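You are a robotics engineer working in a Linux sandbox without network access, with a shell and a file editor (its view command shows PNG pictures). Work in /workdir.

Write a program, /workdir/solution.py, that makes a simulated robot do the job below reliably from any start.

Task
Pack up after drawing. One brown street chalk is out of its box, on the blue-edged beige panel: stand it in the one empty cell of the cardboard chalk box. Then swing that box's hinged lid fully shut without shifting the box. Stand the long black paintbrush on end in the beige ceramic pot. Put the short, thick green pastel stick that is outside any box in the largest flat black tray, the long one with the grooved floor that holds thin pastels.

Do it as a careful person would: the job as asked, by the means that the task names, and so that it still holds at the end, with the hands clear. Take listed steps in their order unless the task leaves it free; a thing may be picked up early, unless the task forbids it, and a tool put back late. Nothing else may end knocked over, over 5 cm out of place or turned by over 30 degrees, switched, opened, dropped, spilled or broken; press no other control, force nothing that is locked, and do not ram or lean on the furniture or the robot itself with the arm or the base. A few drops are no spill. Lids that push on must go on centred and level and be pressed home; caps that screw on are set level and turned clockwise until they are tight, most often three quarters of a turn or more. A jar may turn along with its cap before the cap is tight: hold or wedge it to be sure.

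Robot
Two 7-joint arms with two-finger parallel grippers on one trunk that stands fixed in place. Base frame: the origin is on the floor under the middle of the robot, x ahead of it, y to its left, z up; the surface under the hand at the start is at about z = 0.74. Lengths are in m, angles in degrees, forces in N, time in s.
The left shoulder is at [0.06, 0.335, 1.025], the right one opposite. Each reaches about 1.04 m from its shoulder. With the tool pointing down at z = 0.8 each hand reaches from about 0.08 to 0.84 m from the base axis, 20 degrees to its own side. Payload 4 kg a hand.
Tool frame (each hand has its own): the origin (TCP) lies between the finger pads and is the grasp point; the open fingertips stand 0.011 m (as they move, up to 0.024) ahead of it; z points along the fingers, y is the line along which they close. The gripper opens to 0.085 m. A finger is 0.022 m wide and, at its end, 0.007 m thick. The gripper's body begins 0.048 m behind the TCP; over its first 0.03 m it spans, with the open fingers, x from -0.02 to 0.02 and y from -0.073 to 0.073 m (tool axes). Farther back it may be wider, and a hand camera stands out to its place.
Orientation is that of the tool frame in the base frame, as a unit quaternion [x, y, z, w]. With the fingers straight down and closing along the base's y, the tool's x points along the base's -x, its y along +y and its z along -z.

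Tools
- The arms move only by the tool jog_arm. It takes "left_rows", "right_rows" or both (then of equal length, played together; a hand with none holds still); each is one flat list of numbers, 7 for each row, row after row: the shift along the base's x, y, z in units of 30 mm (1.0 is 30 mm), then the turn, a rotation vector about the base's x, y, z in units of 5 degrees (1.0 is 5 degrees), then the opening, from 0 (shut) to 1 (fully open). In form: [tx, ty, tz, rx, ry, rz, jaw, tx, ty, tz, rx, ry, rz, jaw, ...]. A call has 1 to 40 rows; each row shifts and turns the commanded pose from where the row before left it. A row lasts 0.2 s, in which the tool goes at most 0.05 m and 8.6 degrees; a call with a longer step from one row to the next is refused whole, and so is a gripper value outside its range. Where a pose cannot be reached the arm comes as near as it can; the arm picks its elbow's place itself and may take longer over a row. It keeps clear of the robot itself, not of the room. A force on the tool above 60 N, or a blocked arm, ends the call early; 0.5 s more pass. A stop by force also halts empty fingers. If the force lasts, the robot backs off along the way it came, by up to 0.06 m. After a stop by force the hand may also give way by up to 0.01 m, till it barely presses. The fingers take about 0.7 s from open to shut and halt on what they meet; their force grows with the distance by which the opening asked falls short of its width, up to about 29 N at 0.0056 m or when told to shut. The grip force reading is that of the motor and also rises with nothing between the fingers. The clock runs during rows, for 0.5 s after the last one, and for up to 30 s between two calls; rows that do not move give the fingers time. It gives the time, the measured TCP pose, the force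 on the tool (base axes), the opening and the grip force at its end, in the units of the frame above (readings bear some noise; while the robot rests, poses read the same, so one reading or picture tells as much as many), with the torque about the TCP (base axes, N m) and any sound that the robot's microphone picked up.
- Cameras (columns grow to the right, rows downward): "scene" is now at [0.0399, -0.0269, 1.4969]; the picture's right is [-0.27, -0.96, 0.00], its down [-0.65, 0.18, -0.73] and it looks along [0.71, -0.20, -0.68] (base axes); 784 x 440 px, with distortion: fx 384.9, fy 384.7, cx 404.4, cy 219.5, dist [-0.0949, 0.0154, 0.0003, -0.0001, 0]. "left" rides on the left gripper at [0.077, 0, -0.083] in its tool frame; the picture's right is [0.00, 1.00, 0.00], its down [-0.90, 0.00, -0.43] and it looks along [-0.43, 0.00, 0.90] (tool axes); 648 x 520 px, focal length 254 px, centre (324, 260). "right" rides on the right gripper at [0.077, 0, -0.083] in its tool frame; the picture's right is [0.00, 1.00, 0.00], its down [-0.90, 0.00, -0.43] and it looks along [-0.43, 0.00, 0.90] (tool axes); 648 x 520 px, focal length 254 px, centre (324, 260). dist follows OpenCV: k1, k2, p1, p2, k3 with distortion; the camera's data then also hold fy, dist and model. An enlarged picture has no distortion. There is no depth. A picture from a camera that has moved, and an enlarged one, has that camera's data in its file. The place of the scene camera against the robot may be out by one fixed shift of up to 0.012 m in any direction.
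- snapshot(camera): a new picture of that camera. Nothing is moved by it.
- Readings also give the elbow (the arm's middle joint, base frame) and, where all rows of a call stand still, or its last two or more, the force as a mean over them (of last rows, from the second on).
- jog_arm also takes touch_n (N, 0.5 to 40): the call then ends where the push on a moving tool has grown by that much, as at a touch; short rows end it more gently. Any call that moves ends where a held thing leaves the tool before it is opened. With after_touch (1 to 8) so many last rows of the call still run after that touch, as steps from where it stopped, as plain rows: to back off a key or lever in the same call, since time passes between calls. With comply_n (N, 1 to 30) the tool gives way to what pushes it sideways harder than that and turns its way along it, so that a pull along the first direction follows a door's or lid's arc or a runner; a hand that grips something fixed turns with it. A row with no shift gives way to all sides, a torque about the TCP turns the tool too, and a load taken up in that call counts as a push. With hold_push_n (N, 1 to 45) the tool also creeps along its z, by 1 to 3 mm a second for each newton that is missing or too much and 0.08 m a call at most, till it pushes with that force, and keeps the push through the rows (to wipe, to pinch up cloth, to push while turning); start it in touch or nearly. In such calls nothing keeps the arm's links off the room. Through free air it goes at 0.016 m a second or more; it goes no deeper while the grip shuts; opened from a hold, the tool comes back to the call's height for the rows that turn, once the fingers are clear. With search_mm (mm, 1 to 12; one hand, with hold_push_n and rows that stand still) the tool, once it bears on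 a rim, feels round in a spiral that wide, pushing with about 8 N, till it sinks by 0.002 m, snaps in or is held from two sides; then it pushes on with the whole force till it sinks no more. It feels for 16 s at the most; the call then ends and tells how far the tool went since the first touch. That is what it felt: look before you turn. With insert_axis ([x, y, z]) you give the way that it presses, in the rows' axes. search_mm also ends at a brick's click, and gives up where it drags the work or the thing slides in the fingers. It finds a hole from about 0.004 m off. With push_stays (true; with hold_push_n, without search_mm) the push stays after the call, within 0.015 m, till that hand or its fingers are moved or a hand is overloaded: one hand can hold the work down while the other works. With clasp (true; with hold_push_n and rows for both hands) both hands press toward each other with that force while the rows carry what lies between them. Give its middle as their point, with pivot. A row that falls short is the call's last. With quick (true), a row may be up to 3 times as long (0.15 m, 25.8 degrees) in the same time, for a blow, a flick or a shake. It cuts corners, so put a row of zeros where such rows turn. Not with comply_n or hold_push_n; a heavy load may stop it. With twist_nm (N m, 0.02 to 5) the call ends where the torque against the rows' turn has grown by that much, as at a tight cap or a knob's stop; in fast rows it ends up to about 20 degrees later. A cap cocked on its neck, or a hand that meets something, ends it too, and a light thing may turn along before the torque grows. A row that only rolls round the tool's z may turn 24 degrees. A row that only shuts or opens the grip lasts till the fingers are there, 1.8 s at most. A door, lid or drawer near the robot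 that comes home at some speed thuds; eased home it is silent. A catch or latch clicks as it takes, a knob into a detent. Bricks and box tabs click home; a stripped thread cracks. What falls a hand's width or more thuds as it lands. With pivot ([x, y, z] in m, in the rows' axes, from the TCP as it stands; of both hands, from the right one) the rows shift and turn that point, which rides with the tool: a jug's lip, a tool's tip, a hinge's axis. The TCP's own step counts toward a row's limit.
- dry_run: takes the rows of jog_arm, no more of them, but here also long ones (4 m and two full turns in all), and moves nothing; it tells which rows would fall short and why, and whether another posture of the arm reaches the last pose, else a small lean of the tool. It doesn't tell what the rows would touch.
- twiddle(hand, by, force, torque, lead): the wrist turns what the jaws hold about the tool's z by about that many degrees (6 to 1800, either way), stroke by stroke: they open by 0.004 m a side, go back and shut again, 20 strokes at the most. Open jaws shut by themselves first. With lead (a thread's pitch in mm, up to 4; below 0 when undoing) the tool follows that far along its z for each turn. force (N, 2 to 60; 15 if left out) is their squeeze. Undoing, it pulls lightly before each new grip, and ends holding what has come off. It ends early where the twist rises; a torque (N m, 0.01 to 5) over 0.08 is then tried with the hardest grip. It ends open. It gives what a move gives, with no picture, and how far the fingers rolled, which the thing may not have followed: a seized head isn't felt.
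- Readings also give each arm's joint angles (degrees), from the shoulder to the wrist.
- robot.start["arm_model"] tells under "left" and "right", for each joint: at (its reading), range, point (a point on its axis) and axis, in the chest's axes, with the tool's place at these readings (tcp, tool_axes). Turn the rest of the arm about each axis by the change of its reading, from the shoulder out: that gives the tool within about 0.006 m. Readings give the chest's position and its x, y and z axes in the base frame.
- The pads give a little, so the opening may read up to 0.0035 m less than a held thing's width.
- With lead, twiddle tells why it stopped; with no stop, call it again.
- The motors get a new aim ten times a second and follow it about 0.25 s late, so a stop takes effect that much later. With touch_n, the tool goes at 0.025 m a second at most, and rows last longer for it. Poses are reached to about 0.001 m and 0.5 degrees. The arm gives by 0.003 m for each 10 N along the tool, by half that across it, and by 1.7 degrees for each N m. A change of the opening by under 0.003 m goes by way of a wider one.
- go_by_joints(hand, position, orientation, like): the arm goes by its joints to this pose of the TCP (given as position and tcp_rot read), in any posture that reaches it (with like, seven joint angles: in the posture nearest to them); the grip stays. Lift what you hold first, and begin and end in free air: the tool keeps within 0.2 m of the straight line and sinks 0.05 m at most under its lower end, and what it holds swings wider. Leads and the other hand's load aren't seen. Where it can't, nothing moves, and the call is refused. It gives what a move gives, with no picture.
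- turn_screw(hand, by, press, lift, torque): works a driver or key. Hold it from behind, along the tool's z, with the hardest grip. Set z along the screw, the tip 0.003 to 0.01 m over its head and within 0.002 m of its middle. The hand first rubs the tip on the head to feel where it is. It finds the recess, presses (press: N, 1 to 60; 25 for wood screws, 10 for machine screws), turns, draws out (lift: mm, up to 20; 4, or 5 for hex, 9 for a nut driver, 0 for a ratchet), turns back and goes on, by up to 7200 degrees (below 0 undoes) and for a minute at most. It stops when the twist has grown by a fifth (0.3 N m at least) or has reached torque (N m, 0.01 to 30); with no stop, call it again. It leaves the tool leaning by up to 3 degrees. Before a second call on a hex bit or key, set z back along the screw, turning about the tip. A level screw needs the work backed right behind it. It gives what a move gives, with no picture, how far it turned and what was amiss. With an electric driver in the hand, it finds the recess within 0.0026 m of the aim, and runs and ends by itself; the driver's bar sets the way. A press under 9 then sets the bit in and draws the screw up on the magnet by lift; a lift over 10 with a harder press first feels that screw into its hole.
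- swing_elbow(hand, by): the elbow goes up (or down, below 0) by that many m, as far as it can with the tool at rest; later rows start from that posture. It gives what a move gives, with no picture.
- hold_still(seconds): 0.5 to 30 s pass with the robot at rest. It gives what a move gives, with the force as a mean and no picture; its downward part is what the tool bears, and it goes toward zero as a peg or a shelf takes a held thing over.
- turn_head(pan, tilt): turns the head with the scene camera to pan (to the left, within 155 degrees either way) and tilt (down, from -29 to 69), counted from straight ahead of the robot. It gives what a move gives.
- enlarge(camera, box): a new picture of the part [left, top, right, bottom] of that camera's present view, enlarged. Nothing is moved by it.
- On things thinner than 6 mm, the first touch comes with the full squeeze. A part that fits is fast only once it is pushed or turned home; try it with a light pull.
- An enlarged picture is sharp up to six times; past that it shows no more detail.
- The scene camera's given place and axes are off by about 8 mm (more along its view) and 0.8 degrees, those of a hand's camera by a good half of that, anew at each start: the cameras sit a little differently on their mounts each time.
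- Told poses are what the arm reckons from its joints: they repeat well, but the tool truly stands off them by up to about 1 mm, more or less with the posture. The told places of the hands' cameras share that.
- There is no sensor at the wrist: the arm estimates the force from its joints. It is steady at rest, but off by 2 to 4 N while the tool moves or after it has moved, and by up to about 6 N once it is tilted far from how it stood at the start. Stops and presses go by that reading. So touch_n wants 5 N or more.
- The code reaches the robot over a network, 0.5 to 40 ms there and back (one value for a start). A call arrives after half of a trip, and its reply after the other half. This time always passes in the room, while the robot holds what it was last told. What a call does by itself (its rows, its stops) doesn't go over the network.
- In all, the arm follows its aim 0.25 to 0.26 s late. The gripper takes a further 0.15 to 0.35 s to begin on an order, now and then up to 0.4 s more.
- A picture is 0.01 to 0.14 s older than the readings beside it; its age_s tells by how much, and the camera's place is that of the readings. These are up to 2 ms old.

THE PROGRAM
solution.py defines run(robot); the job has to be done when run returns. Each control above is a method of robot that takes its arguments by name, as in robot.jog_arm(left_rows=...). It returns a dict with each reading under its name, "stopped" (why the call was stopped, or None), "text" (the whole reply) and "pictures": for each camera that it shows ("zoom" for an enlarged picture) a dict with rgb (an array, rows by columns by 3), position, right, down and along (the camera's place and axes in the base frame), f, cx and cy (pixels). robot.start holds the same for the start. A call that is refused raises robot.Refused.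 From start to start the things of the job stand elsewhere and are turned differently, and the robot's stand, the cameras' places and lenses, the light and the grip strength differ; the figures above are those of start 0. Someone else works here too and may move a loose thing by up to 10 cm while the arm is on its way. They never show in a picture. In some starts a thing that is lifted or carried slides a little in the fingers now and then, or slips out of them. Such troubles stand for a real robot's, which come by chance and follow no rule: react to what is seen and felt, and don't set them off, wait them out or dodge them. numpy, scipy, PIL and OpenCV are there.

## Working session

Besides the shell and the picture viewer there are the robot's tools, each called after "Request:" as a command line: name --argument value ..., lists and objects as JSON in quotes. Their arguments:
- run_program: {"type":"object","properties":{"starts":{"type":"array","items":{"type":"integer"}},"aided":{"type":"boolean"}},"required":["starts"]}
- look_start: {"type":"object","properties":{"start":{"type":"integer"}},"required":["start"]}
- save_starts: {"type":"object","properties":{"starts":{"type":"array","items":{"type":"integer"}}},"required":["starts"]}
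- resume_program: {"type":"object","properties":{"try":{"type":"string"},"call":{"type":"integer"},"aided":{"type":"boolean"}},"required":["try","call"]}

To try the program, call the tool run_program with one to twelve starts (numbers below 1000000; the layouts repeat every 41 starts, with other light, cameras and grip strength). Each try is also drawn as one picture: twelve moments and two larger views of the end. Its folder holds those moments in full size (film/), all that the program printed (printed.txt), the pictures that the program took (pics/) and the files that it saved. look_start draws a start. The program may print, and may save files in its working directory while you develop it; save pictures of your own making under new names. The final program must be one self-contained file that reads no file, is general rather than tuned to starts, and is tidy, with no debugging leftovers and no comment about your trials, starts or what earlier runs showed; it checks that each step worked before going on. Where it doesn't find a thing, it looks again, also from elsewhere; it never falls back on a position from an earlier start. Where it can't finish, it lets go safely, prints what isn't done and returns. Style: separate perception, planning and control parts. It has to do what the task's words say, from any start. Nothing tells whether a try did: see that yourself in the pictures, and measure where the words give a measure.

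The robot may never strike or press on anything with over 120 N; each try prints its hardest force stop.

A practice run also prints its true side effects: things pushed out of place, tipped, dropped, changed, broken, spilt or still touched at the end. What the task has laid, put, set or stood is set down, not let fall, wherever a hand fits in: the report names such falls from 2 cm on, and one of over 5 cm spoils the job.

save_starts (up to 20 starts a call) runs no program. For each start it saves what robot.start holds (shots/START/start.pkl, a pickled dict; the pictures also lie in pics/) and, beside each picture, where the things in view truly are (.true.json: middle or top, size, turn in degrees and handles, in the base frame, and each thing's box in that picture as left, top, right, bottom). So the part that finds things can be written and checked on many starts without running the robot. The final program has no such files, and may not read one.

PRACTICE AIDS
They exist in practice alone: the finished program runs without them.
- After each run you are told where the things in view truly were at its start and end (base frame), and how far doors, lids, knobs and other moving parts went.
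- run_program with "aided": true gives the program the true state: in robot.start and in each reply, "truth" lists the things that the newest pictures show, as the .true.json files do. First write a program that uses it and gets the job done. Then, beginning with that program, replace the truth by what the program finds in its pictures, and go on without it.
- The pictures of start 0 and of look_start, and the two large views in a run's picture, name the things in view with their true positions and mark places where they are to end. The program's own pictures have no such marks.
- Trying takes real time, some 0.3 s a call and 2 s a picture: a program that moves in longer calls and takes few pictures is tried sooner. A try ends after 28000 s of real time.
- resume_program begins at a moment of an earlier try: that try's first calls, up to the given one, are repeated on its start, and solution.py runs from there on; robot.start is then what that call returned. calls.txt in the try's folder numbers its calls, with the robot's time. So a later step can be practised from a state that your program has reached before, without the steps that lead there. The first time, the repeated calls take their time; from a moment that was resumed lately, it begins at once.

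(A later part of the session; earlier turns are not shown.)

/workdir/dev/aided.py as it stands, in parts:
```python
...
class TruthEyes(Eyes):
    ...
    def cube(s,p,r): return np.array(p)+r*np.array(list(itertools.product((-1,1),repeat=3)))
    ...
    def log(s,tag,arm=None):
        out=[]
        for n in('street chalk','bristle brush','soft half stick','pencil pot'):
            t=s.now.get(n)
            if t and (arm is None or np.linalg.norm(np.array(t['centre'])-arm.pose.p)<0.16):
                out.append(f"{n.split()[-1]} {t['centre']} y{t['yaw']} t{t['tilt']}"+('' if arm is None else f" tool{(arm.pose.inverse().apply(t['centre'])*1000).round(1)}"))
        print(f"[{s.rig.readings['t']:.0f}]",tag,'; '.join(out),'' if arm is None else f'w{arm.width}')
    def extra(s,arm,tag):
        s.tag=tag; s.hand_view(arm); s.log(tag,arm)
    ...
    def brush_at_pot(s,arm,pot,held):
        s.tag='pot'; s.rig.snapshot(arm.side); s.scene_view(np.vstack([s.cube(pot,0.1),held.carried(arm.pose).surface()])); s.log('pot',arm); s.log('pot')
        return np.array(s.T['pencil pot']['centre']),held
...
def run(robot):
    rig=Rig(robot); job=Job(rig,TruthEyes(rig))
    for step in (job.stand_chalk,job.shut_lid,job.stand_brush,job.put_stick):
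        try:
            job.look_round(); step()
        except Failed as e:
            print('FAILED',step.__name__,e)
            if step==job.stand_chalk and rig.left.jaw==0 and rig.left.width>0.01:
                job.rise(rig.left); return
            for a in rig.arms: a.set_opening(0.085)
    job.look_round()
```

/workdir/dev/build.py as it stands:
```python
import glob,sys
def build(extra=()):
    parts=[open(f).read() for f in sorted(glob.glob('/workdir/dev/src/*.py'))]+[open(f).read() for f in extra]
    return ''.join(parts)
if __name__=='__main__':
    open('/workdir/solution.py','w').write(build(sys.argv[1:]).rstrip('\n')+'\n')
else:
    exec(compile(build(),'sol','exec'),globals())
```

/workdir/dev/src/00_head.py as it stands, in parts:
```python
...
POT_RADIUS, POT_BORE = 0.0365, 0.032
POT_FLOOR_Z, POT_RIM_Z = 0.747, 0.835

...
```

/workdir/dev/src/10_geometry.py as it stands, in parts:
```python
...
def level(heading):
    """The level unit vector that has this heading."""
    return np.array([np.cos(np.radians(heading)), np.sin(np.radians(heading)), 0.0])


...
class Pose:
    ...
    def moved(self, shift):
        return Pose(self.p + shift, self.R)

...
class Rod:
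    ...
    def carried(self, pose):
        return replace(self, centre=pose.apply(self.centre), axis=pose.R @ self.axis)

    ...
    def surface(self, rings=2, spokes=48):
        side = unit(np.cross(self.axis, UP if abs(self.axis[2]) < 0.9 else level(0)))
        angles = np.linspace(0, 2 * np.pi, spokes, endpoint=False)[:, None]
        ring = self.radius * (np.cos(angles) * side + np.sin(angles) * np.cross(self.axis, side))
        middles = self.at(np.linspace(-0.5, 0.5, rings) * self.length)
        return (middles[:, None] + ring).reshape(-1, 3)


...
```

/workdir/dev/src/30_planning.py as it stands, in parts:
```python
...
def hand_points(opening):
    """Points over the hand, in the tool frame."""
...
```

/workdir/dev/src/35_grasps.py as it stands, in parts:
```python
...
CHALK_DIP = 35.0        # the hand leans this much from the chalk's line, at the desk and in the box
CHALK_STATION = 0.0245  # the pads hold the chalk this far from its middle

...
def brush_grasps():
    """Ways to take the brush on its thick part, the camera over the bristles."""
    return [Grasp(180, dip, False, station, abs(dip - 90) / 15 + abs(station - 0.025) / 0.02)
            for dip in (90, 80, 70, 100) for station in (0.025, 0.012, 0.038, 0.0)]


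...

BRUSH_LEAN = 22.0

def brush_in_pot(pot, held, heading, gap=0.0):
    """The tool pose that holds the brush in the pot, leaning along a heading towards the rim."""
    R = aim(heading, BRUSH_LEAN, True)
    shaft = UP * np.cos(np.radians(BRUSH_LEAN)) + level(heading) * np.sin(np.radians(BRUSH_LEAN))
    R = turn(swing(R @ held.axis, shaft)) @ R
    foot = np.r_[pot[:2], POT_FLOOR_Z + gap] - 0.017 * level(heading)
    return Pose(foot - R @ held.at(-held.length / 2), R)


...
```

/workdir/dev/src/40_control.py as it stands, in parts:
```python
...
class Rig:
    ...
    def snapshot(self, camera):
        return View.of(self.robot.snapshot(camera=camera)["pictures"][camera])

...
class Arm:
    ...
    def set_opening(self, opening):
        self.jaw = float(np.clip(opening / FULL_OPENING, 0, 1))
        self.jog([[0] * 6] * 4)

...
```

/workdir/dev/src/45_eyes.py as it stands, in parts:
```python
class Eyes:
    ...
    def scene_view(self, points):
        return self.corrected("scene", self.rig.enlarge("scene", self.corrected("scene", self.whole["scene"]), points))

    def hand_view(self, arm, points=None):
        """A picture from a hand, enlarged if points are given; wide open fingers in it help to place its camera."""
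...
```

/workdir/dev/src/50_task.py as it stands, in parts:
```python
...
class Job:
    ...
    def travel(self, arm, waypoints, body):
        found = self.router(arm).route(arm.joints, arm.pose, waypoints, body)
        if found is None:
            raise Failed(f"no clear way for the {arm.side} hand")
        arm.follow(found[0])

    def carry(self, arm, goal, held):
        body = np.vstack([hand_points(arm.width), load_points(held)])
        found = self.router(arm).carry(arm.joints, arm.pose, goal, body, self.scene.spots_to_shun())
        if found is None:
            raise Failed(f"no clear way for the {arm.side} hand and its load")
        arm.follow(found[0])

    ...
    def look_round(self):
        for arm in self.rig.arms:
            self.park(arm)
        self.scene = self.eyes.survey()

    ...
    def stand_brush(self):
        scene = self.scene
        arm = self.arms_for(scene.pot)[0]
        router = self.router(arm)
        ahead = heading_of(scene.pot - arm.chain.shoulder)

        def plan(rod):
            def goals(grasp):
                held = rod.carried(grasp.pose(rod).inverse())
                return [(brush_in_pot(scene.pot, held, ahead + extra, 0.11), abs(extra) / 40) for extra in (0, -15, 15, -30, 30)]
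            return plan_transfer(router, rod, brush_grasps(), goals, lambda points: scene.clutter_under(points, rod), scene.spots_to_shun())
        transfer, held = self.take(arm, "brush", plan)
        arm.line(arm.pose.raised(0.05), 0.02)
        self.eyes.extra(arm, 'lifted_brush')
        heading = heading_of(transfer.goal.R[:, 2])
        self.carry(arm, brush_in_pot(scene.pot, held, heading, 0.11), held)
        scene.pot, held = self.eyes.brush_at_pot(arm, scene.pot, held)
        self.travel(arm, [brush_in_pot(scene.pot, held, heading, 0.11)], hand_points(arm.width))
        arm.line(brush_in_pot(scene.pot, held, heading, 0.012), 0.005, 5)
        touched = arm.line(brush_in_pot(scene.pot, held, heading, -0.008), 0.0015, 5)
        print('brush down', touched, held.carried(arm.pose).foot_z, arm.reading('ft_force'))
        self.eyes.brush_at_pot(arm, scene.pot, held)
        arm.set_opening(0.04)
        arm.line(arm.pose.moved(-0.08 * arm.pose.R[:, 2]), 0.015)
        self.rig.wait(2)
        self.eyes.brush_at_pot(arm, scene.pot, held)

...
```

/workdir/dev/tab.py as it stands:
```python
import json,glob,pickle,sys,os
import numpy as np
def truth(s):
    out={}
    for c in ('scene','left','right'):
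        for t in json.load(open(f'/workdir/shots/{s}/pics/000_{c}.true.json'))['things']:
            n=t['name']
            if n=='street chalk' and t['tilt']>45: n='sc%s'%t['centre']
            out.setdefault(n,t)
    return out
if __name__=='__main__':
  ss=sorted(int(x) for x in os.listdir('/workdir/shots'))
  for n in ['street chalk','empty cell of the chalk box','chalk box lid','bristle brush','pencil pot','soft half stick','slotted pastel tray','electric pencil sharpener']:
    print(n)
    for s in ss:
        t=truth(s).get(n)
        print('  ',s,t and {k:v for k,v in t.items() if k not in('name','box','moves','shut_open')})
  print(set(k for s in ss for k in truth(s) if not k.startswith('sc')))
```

View /tmp/m.png

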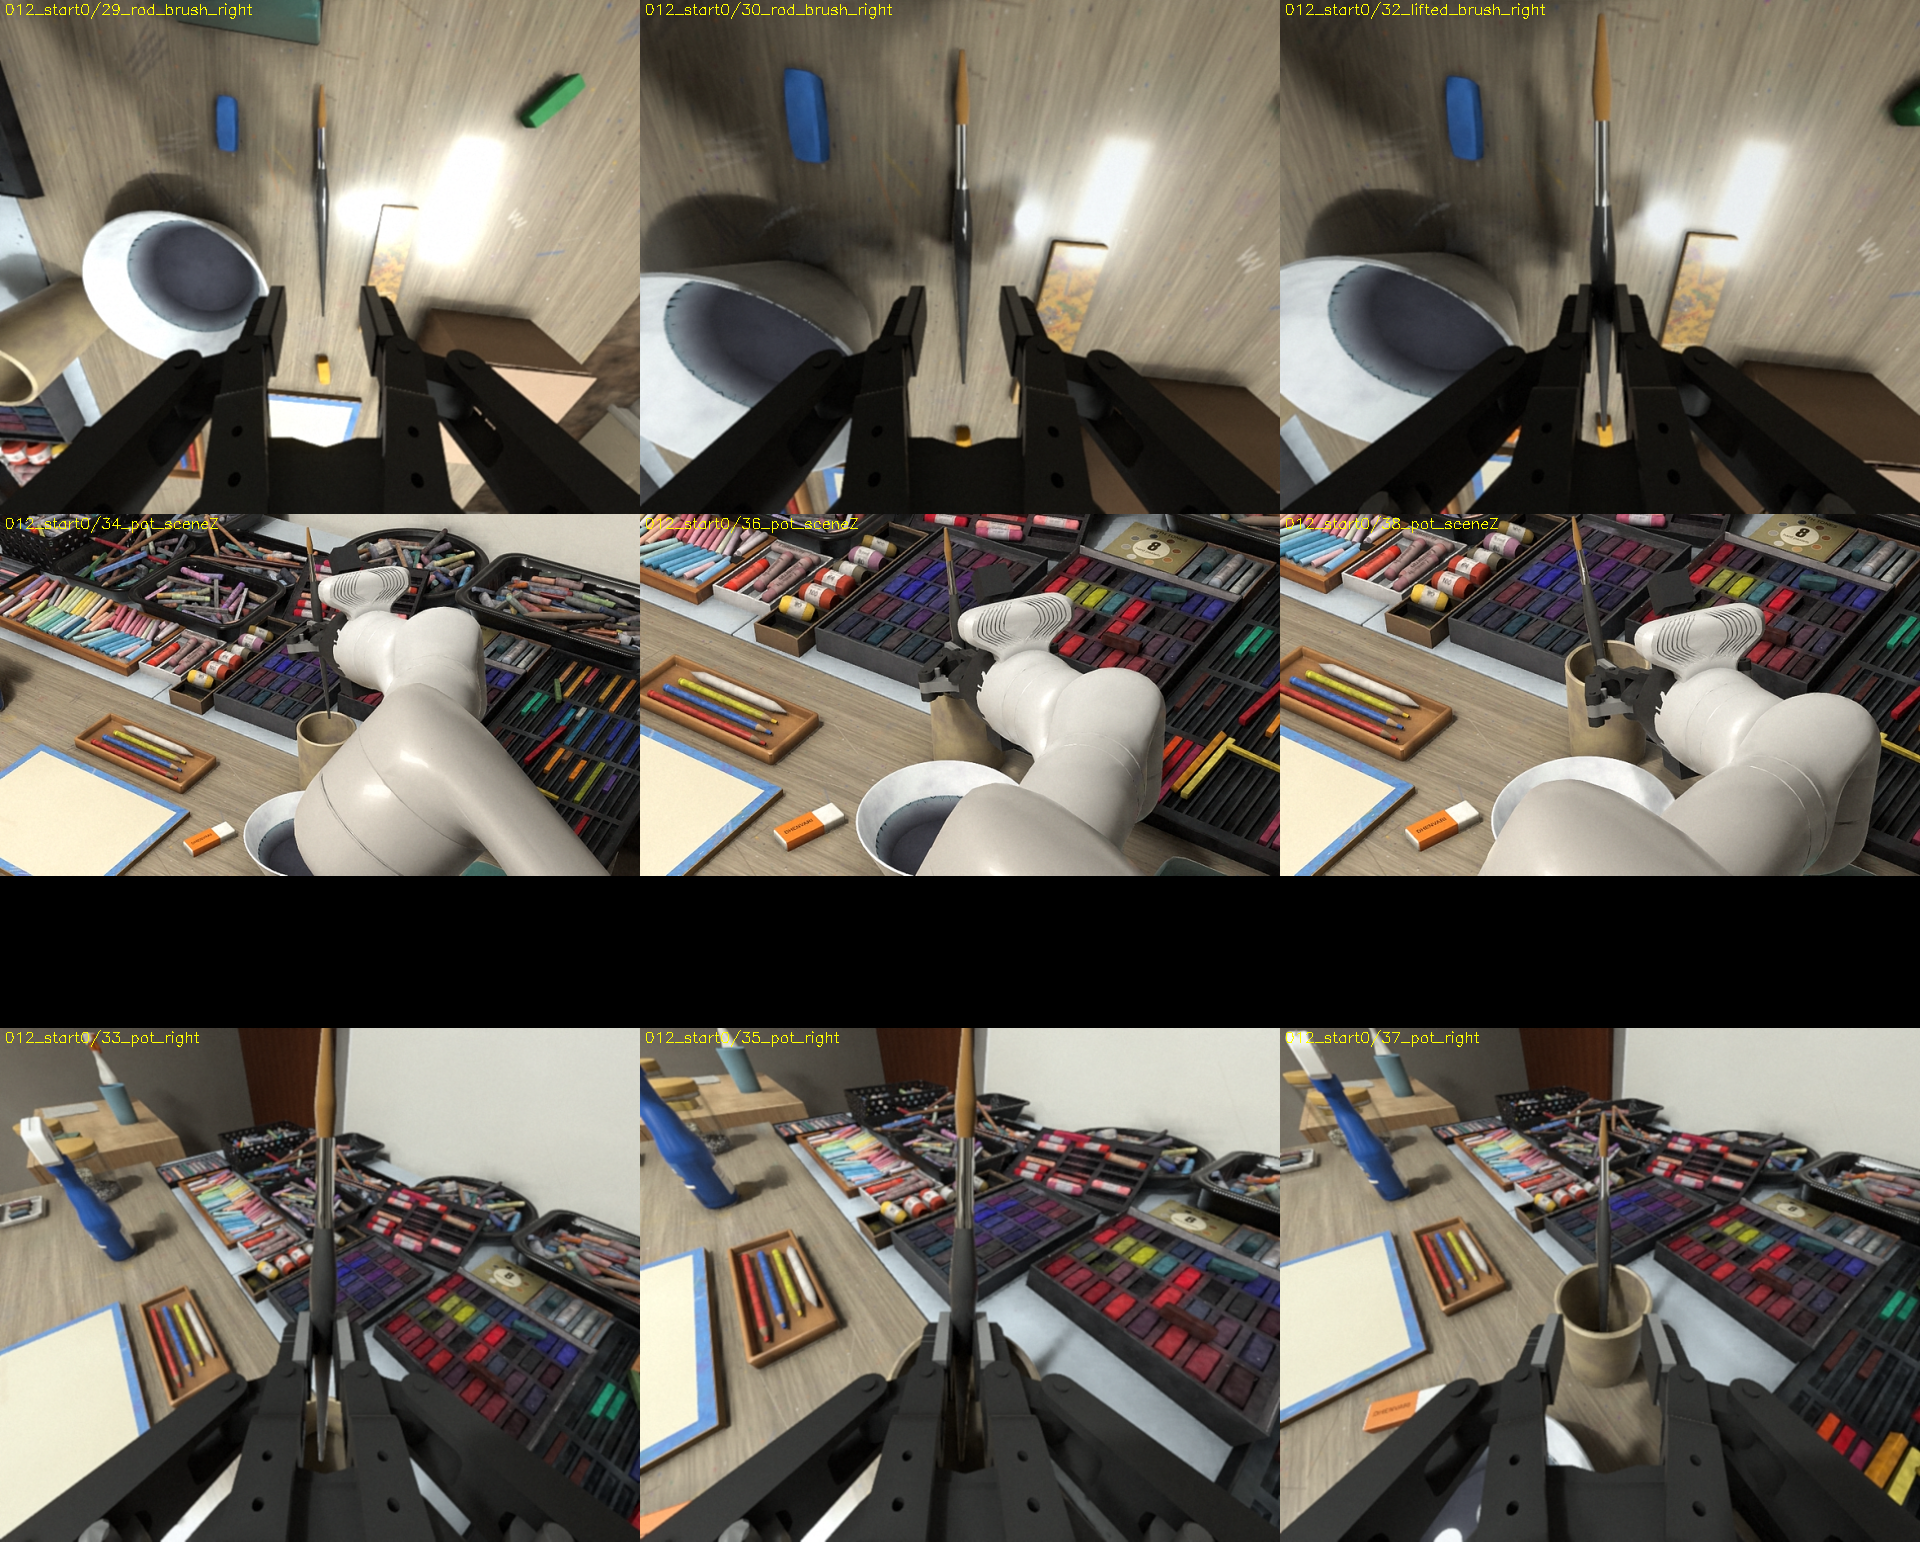

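```bash
cd /workdir/dev; python3 - <<'E'
p='src/35_grasps.py'; s=open(p).read()
s=s.replace("for station in (0.025, 0.012, 0.038, 0.0)]","for station in (0.025, 0.035, 0.017)]")
s=s.replace("BRUSH_LEAN = 22.0","BRUSH_LEAN = 17.0").replace("- 0.017 * level(heading)","- 0.006 * level(heading)")
s=s.replace("CHALK_STATION = 0.0245","CHALK_STATION = 0.027")
open(p,'w').write(s)
p='src/00_head.py'; s=open(p).read()
s=s.replace("POT_FLOOR_Z, POT_RIM_Z = 0.747, 0.835","POT_FLOOR_Z, POT_RIM_Z = 0.745, 0.835")
open(p,'w').write(s)
p='src/50_task.py'; s=open(p).read()
s=s.replace('''        self.carry(arm, brush_in_pot(scene.pot, held, heading, 0.11), held)
        scene.pot, held = self.eyes.brush_at_pot(arm, scene.pot, held)
        self.travel(arm, [brush_in_pot(scene.pot, held, heading, 0.11)], hand_points(arm.width))
''','''        self.carry(arm, brush_in_pot(scene.pot, held, heading, 0.11).moved(-0.13 * level(heading)), held)
        scene.pot, held = self.eyes.brush_at_pot(arm, scene.pot, held)
        self.travel(arm, [brush_in_pot(scene.pot, held, heading, 0.11)], hand_points(arm.width))
        scene.pot, held = self.eyes.brush_at_pot(arm, scene.pot, held)
        self.travel(arm, [brush_in_pot(scene.pot, held, heading, 0.11)], hand_points(arm.width))
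''')
s=s.replace('''        self.eyes.brush_at_pot(arm, scene.pot, held)
        arm.set_opening(0.04)''','''        self.eyes.extra(arm, 'brush_down')
        arm.set_opening(0.03)''')
open(p,'w').write(s)
p='aided.py'; s=open(p).read()
s=s.replace("s.log('pot',arm); s.log('pot')","s.log('pot',arm)").replace("s.tag='pot'; s.rig.snapshot(arm.side); s.scene_view(np.vstack([s.cube(pot,0.1),held.carried(arm.pose).surface()]));","s.tag='pot'; s.hand_view(arm); s.log('pot',arm); s.scene_view(np.vstack([s.cube(pot,0.1),held.carried(arm.pose).surface()]));")
s=s.replace("        out=[]\n","        out=[]; e=s.now.get('empty cell of the chalk box')\n        if e and tag in('survey','box','hover'): out.append(f\"cell {e['top']} {e['yaw']}\")\n")
s=s.replace("<0.16)","<0.2)")
s=s.replace("    job.look_round()\n","    job.look_round()\n    for _ in range(1): print('.'*3000)\n") if False else s
open(p,'w').write(s)
E
python3 build.py aided.py; python3 tab.py | awk '/^bristle|^pencil pot|^soft half/{p=1} /^slotted/{p=0} p' | sed -e "s/'size.*'yaw'//; s/'tilt.*//" | cut -c1-60 | pr -3 -t -w 180 -l 100
```

```text
bristle brush						    pencil pot							soft half stick
   0 {'centre': [0.677, -0.121, 0.746], : -127.0,	       0 {'centre': [0.945, -0.206, 0.788], : 56.0,		   0 {'centre': [0.479, -0.095, 0.747], : -171.0,
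   1 {'centre': [0.679, -0.099, 0.746], : -132.0,	       1 {'centre': [0.986, -0.129, 0.788], : -78.0,		   1 {'centre': [0.559, 0.181, 0.747], : 80.0,
   2 {'centre': [0.718, -0.09, 0.746], : -133.0,	       2 {'centre': [0.966, -0.211, 0.788], : 9.0,		   2 {'centre': [0.482, -0.132, 0.747], : -78.0,
   3 {'centre': [0.714, -0.134, 0.746], : -132.0,	       3 {'centre': [0.974, -0.132, 0.788], : -135.0,		   3 {'centre': [0.499, -0.122, 0.747], : 136.0,
   4 {'centre': [0.518, -0.082, 0.746], : 44.0,		       4 {'centre': [0.916, -0.235, 0.788], : 133.0,		   4 {'centre': [0.505, 0.024, 0.747], : -168.0,
   5 {'centre': [0.679, -0.099, 0.746], : -132.0,	       5 {'centre': [1.012, -0.259, 0.788], : 170.0,		   5 {'centre': [0.552, -0.018, 0.747], : -102.0,
   6 {'centre': [0.679, -0.099, 0.746], : -132.0,	       6 {'centre': [1.009, -0.241, 0.788], : 158.0,		   6 {'centre': [0.549, -0.146, 0.747], : -150.0,
   7 {'centre': [0.679, -0.099, 0.746], : -132.0,	       7 {'centre': [0.984, -0.246, 0.788], : 40.0,		   7 {'centre': [0.56, -0.192, 0.747], : -67.0,
   8 {'centre': [0.679, -0.099, 0.746], : -132.0,	       8 {'centre': [0.96, -0.222, 0.788], : 17.0,		   8 {'centre': [0.532, 0.026, 0.747], : -136.0,
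   9 {'centre': [0.679, -0.099, 0.746], : -132.0,	       9 {'centre': [0.955, -0.288, 0.788], : -174.0,		   9 {'centre': [0.552, 0.036, 0.747], : 156.0,
   10 {'centre': [0.679, -0.099, 0.746], : -132.0,	       10 {'centre': [0.979, -0.137, 0.788], : -174.0,		   10 {'centre': [0.52, -0.073, 0.747], : -129.0,
   11 {'centre': [0.532, -0.072, 0.746], : 133.0,	       11 {'centre': [0.958, -0.289, 0.788], : 5.0,		   11 {'centre': [0.52, 0.045, 0.747], : 142.0,
   12 {'centre': [0.702, -0.095, 0.746], : 38.0,	       12 {'centre': [0.965, -0.262, 0.788], : -116.0,		   12 {'centre': [0.518, 0.013, 0.747], : 130.0,
   13 {'centre': [0.679, -0.17, 0.746], : -132.0,	       13 {'centre': [0.934, -0.306, 0.788], : -85.0,		   13 {'centre': [0.414, -0.134, 0.747], : -151.0,
   14 {'centre': [0.679, -0.17, 0.746], : -132.0,	       14 {'centre': [0.997, -0.298, 0.788], : 36.0,		   14 {'centre': [0.429, -0.027, 0.747], : -64.0,
   15 {'centre': [0.682, -0.125, 0.746], : 41.0,	       15 {'centre': [0.952, -0.235, 0.788], : 111.0,		   15 {'centre': [0.397, 0.079, 0.747], : -108.0,
   16 {'centre': [0.679, -0.099, 0.746], : -132.0,	       16 {'centre': [0.974, -0.2, 0.788], : 179.0,		   16 {'centre': [0.523, 0.038, 0.747], : -55.0,
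   17 {'centre': [0.679, -0.099, 0.746], : -132.0,	       17 {'centre': [0.951, -0.193, 0.788], : -66.0,		   17 {'centre': [0.41, 0.001, 0.747], : 140.0,
   18 {'centre': [0.555, -0.128, 0.746], : 138.0,	       18 {'centre': [0.974, -0.171, 0.788], : 31.0,		   18 {'centre': [0.512, 0.183, 0.747], : -41.0,
   19 {'centre': [0.508, -0.028, 0.746], : 30.0,	       19 {'centre': [0.972, -0.184, 0.788], : 46.0,		   19 {'centre': [0.503, 0.091, 0.747], : 116.0,
   20 {'centre': [0.714, -0.064, 0.746], : -132.0,	       20 {'centre': [0.947, -0.206, 0.788], : 148.0,		   20 {'centre': [0.562, -0.047, 0.747], : 21.0,
   21 {'centre': [0.491, -0.089, 0.746], : 114.0,	       21 {'centre': [0.972, -0.206, 0.788], : -8.0,		   21 {'centre': [0.503, 0.067, 0.747], : -10.0,
   22 {'centre': [0.679, -0.099, 0.746], : -132.0,	       22 {'centre': [0.974, -0.247, 0.788], : -80.0,		   22 {'centre': [0.479, 0.07, 0.747], : -179.0,
   23 {'centre': [0.679, -0.17, 0.746], : -132.0,	       23 {'centre': [0.972, -0.331, 0.788], : -64.0,		   23 {'centre': [0.416, -0.124, 0.747], : 98.0,
   24 {'centre': [0.543, -0.097, 0.746], : 136.0,	       24 {'centre': [0.964, -0.131, 0.788], : -40.0,		   24 {'centre': [0.508, 0.117, 0.747], : 28.0,
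   25 {'centre': [0.679, -0.099, 0.746], : -132.0,	       25 {'centre': [0.949, -0.184, 0.788], : 41.0,		   25 {'centre': [0.59, -0.005, 0.747], : -99.0,
   26 {'centre': [0.679, -0.17, 0.746], : -132.0,	       26 {'centre': [0.972, -0.368, 0.788], : 18.0,		   26 {'centre': [0.436, -0.13, 0.747], : 80.0,
   27 {'centre': [0.679, -0.099, 0.746], : -132.0,	       27 {'centre': [0.973, -0.175, 0.788], : -62.0,		   27 {'centre': [0.559, 0.033, 0.747], : -3.0,
   28 {'centre': [0.689, -0.153, 0.746], : -136.0,	       28 {'centre': [0.952, -0.266, 0.788], : -105.0,		   28 {'centre': [0.612, -0.138, 0.747], : 134.0,
   29 {'centre': [0.679, -0.099, 0.746], : -132.0,	       29 {'centre': [0.962, -0.237, 0.788], : 138.0,		   29 {'centre': [0.527, 0.076, 0.747], : 96.0,
```

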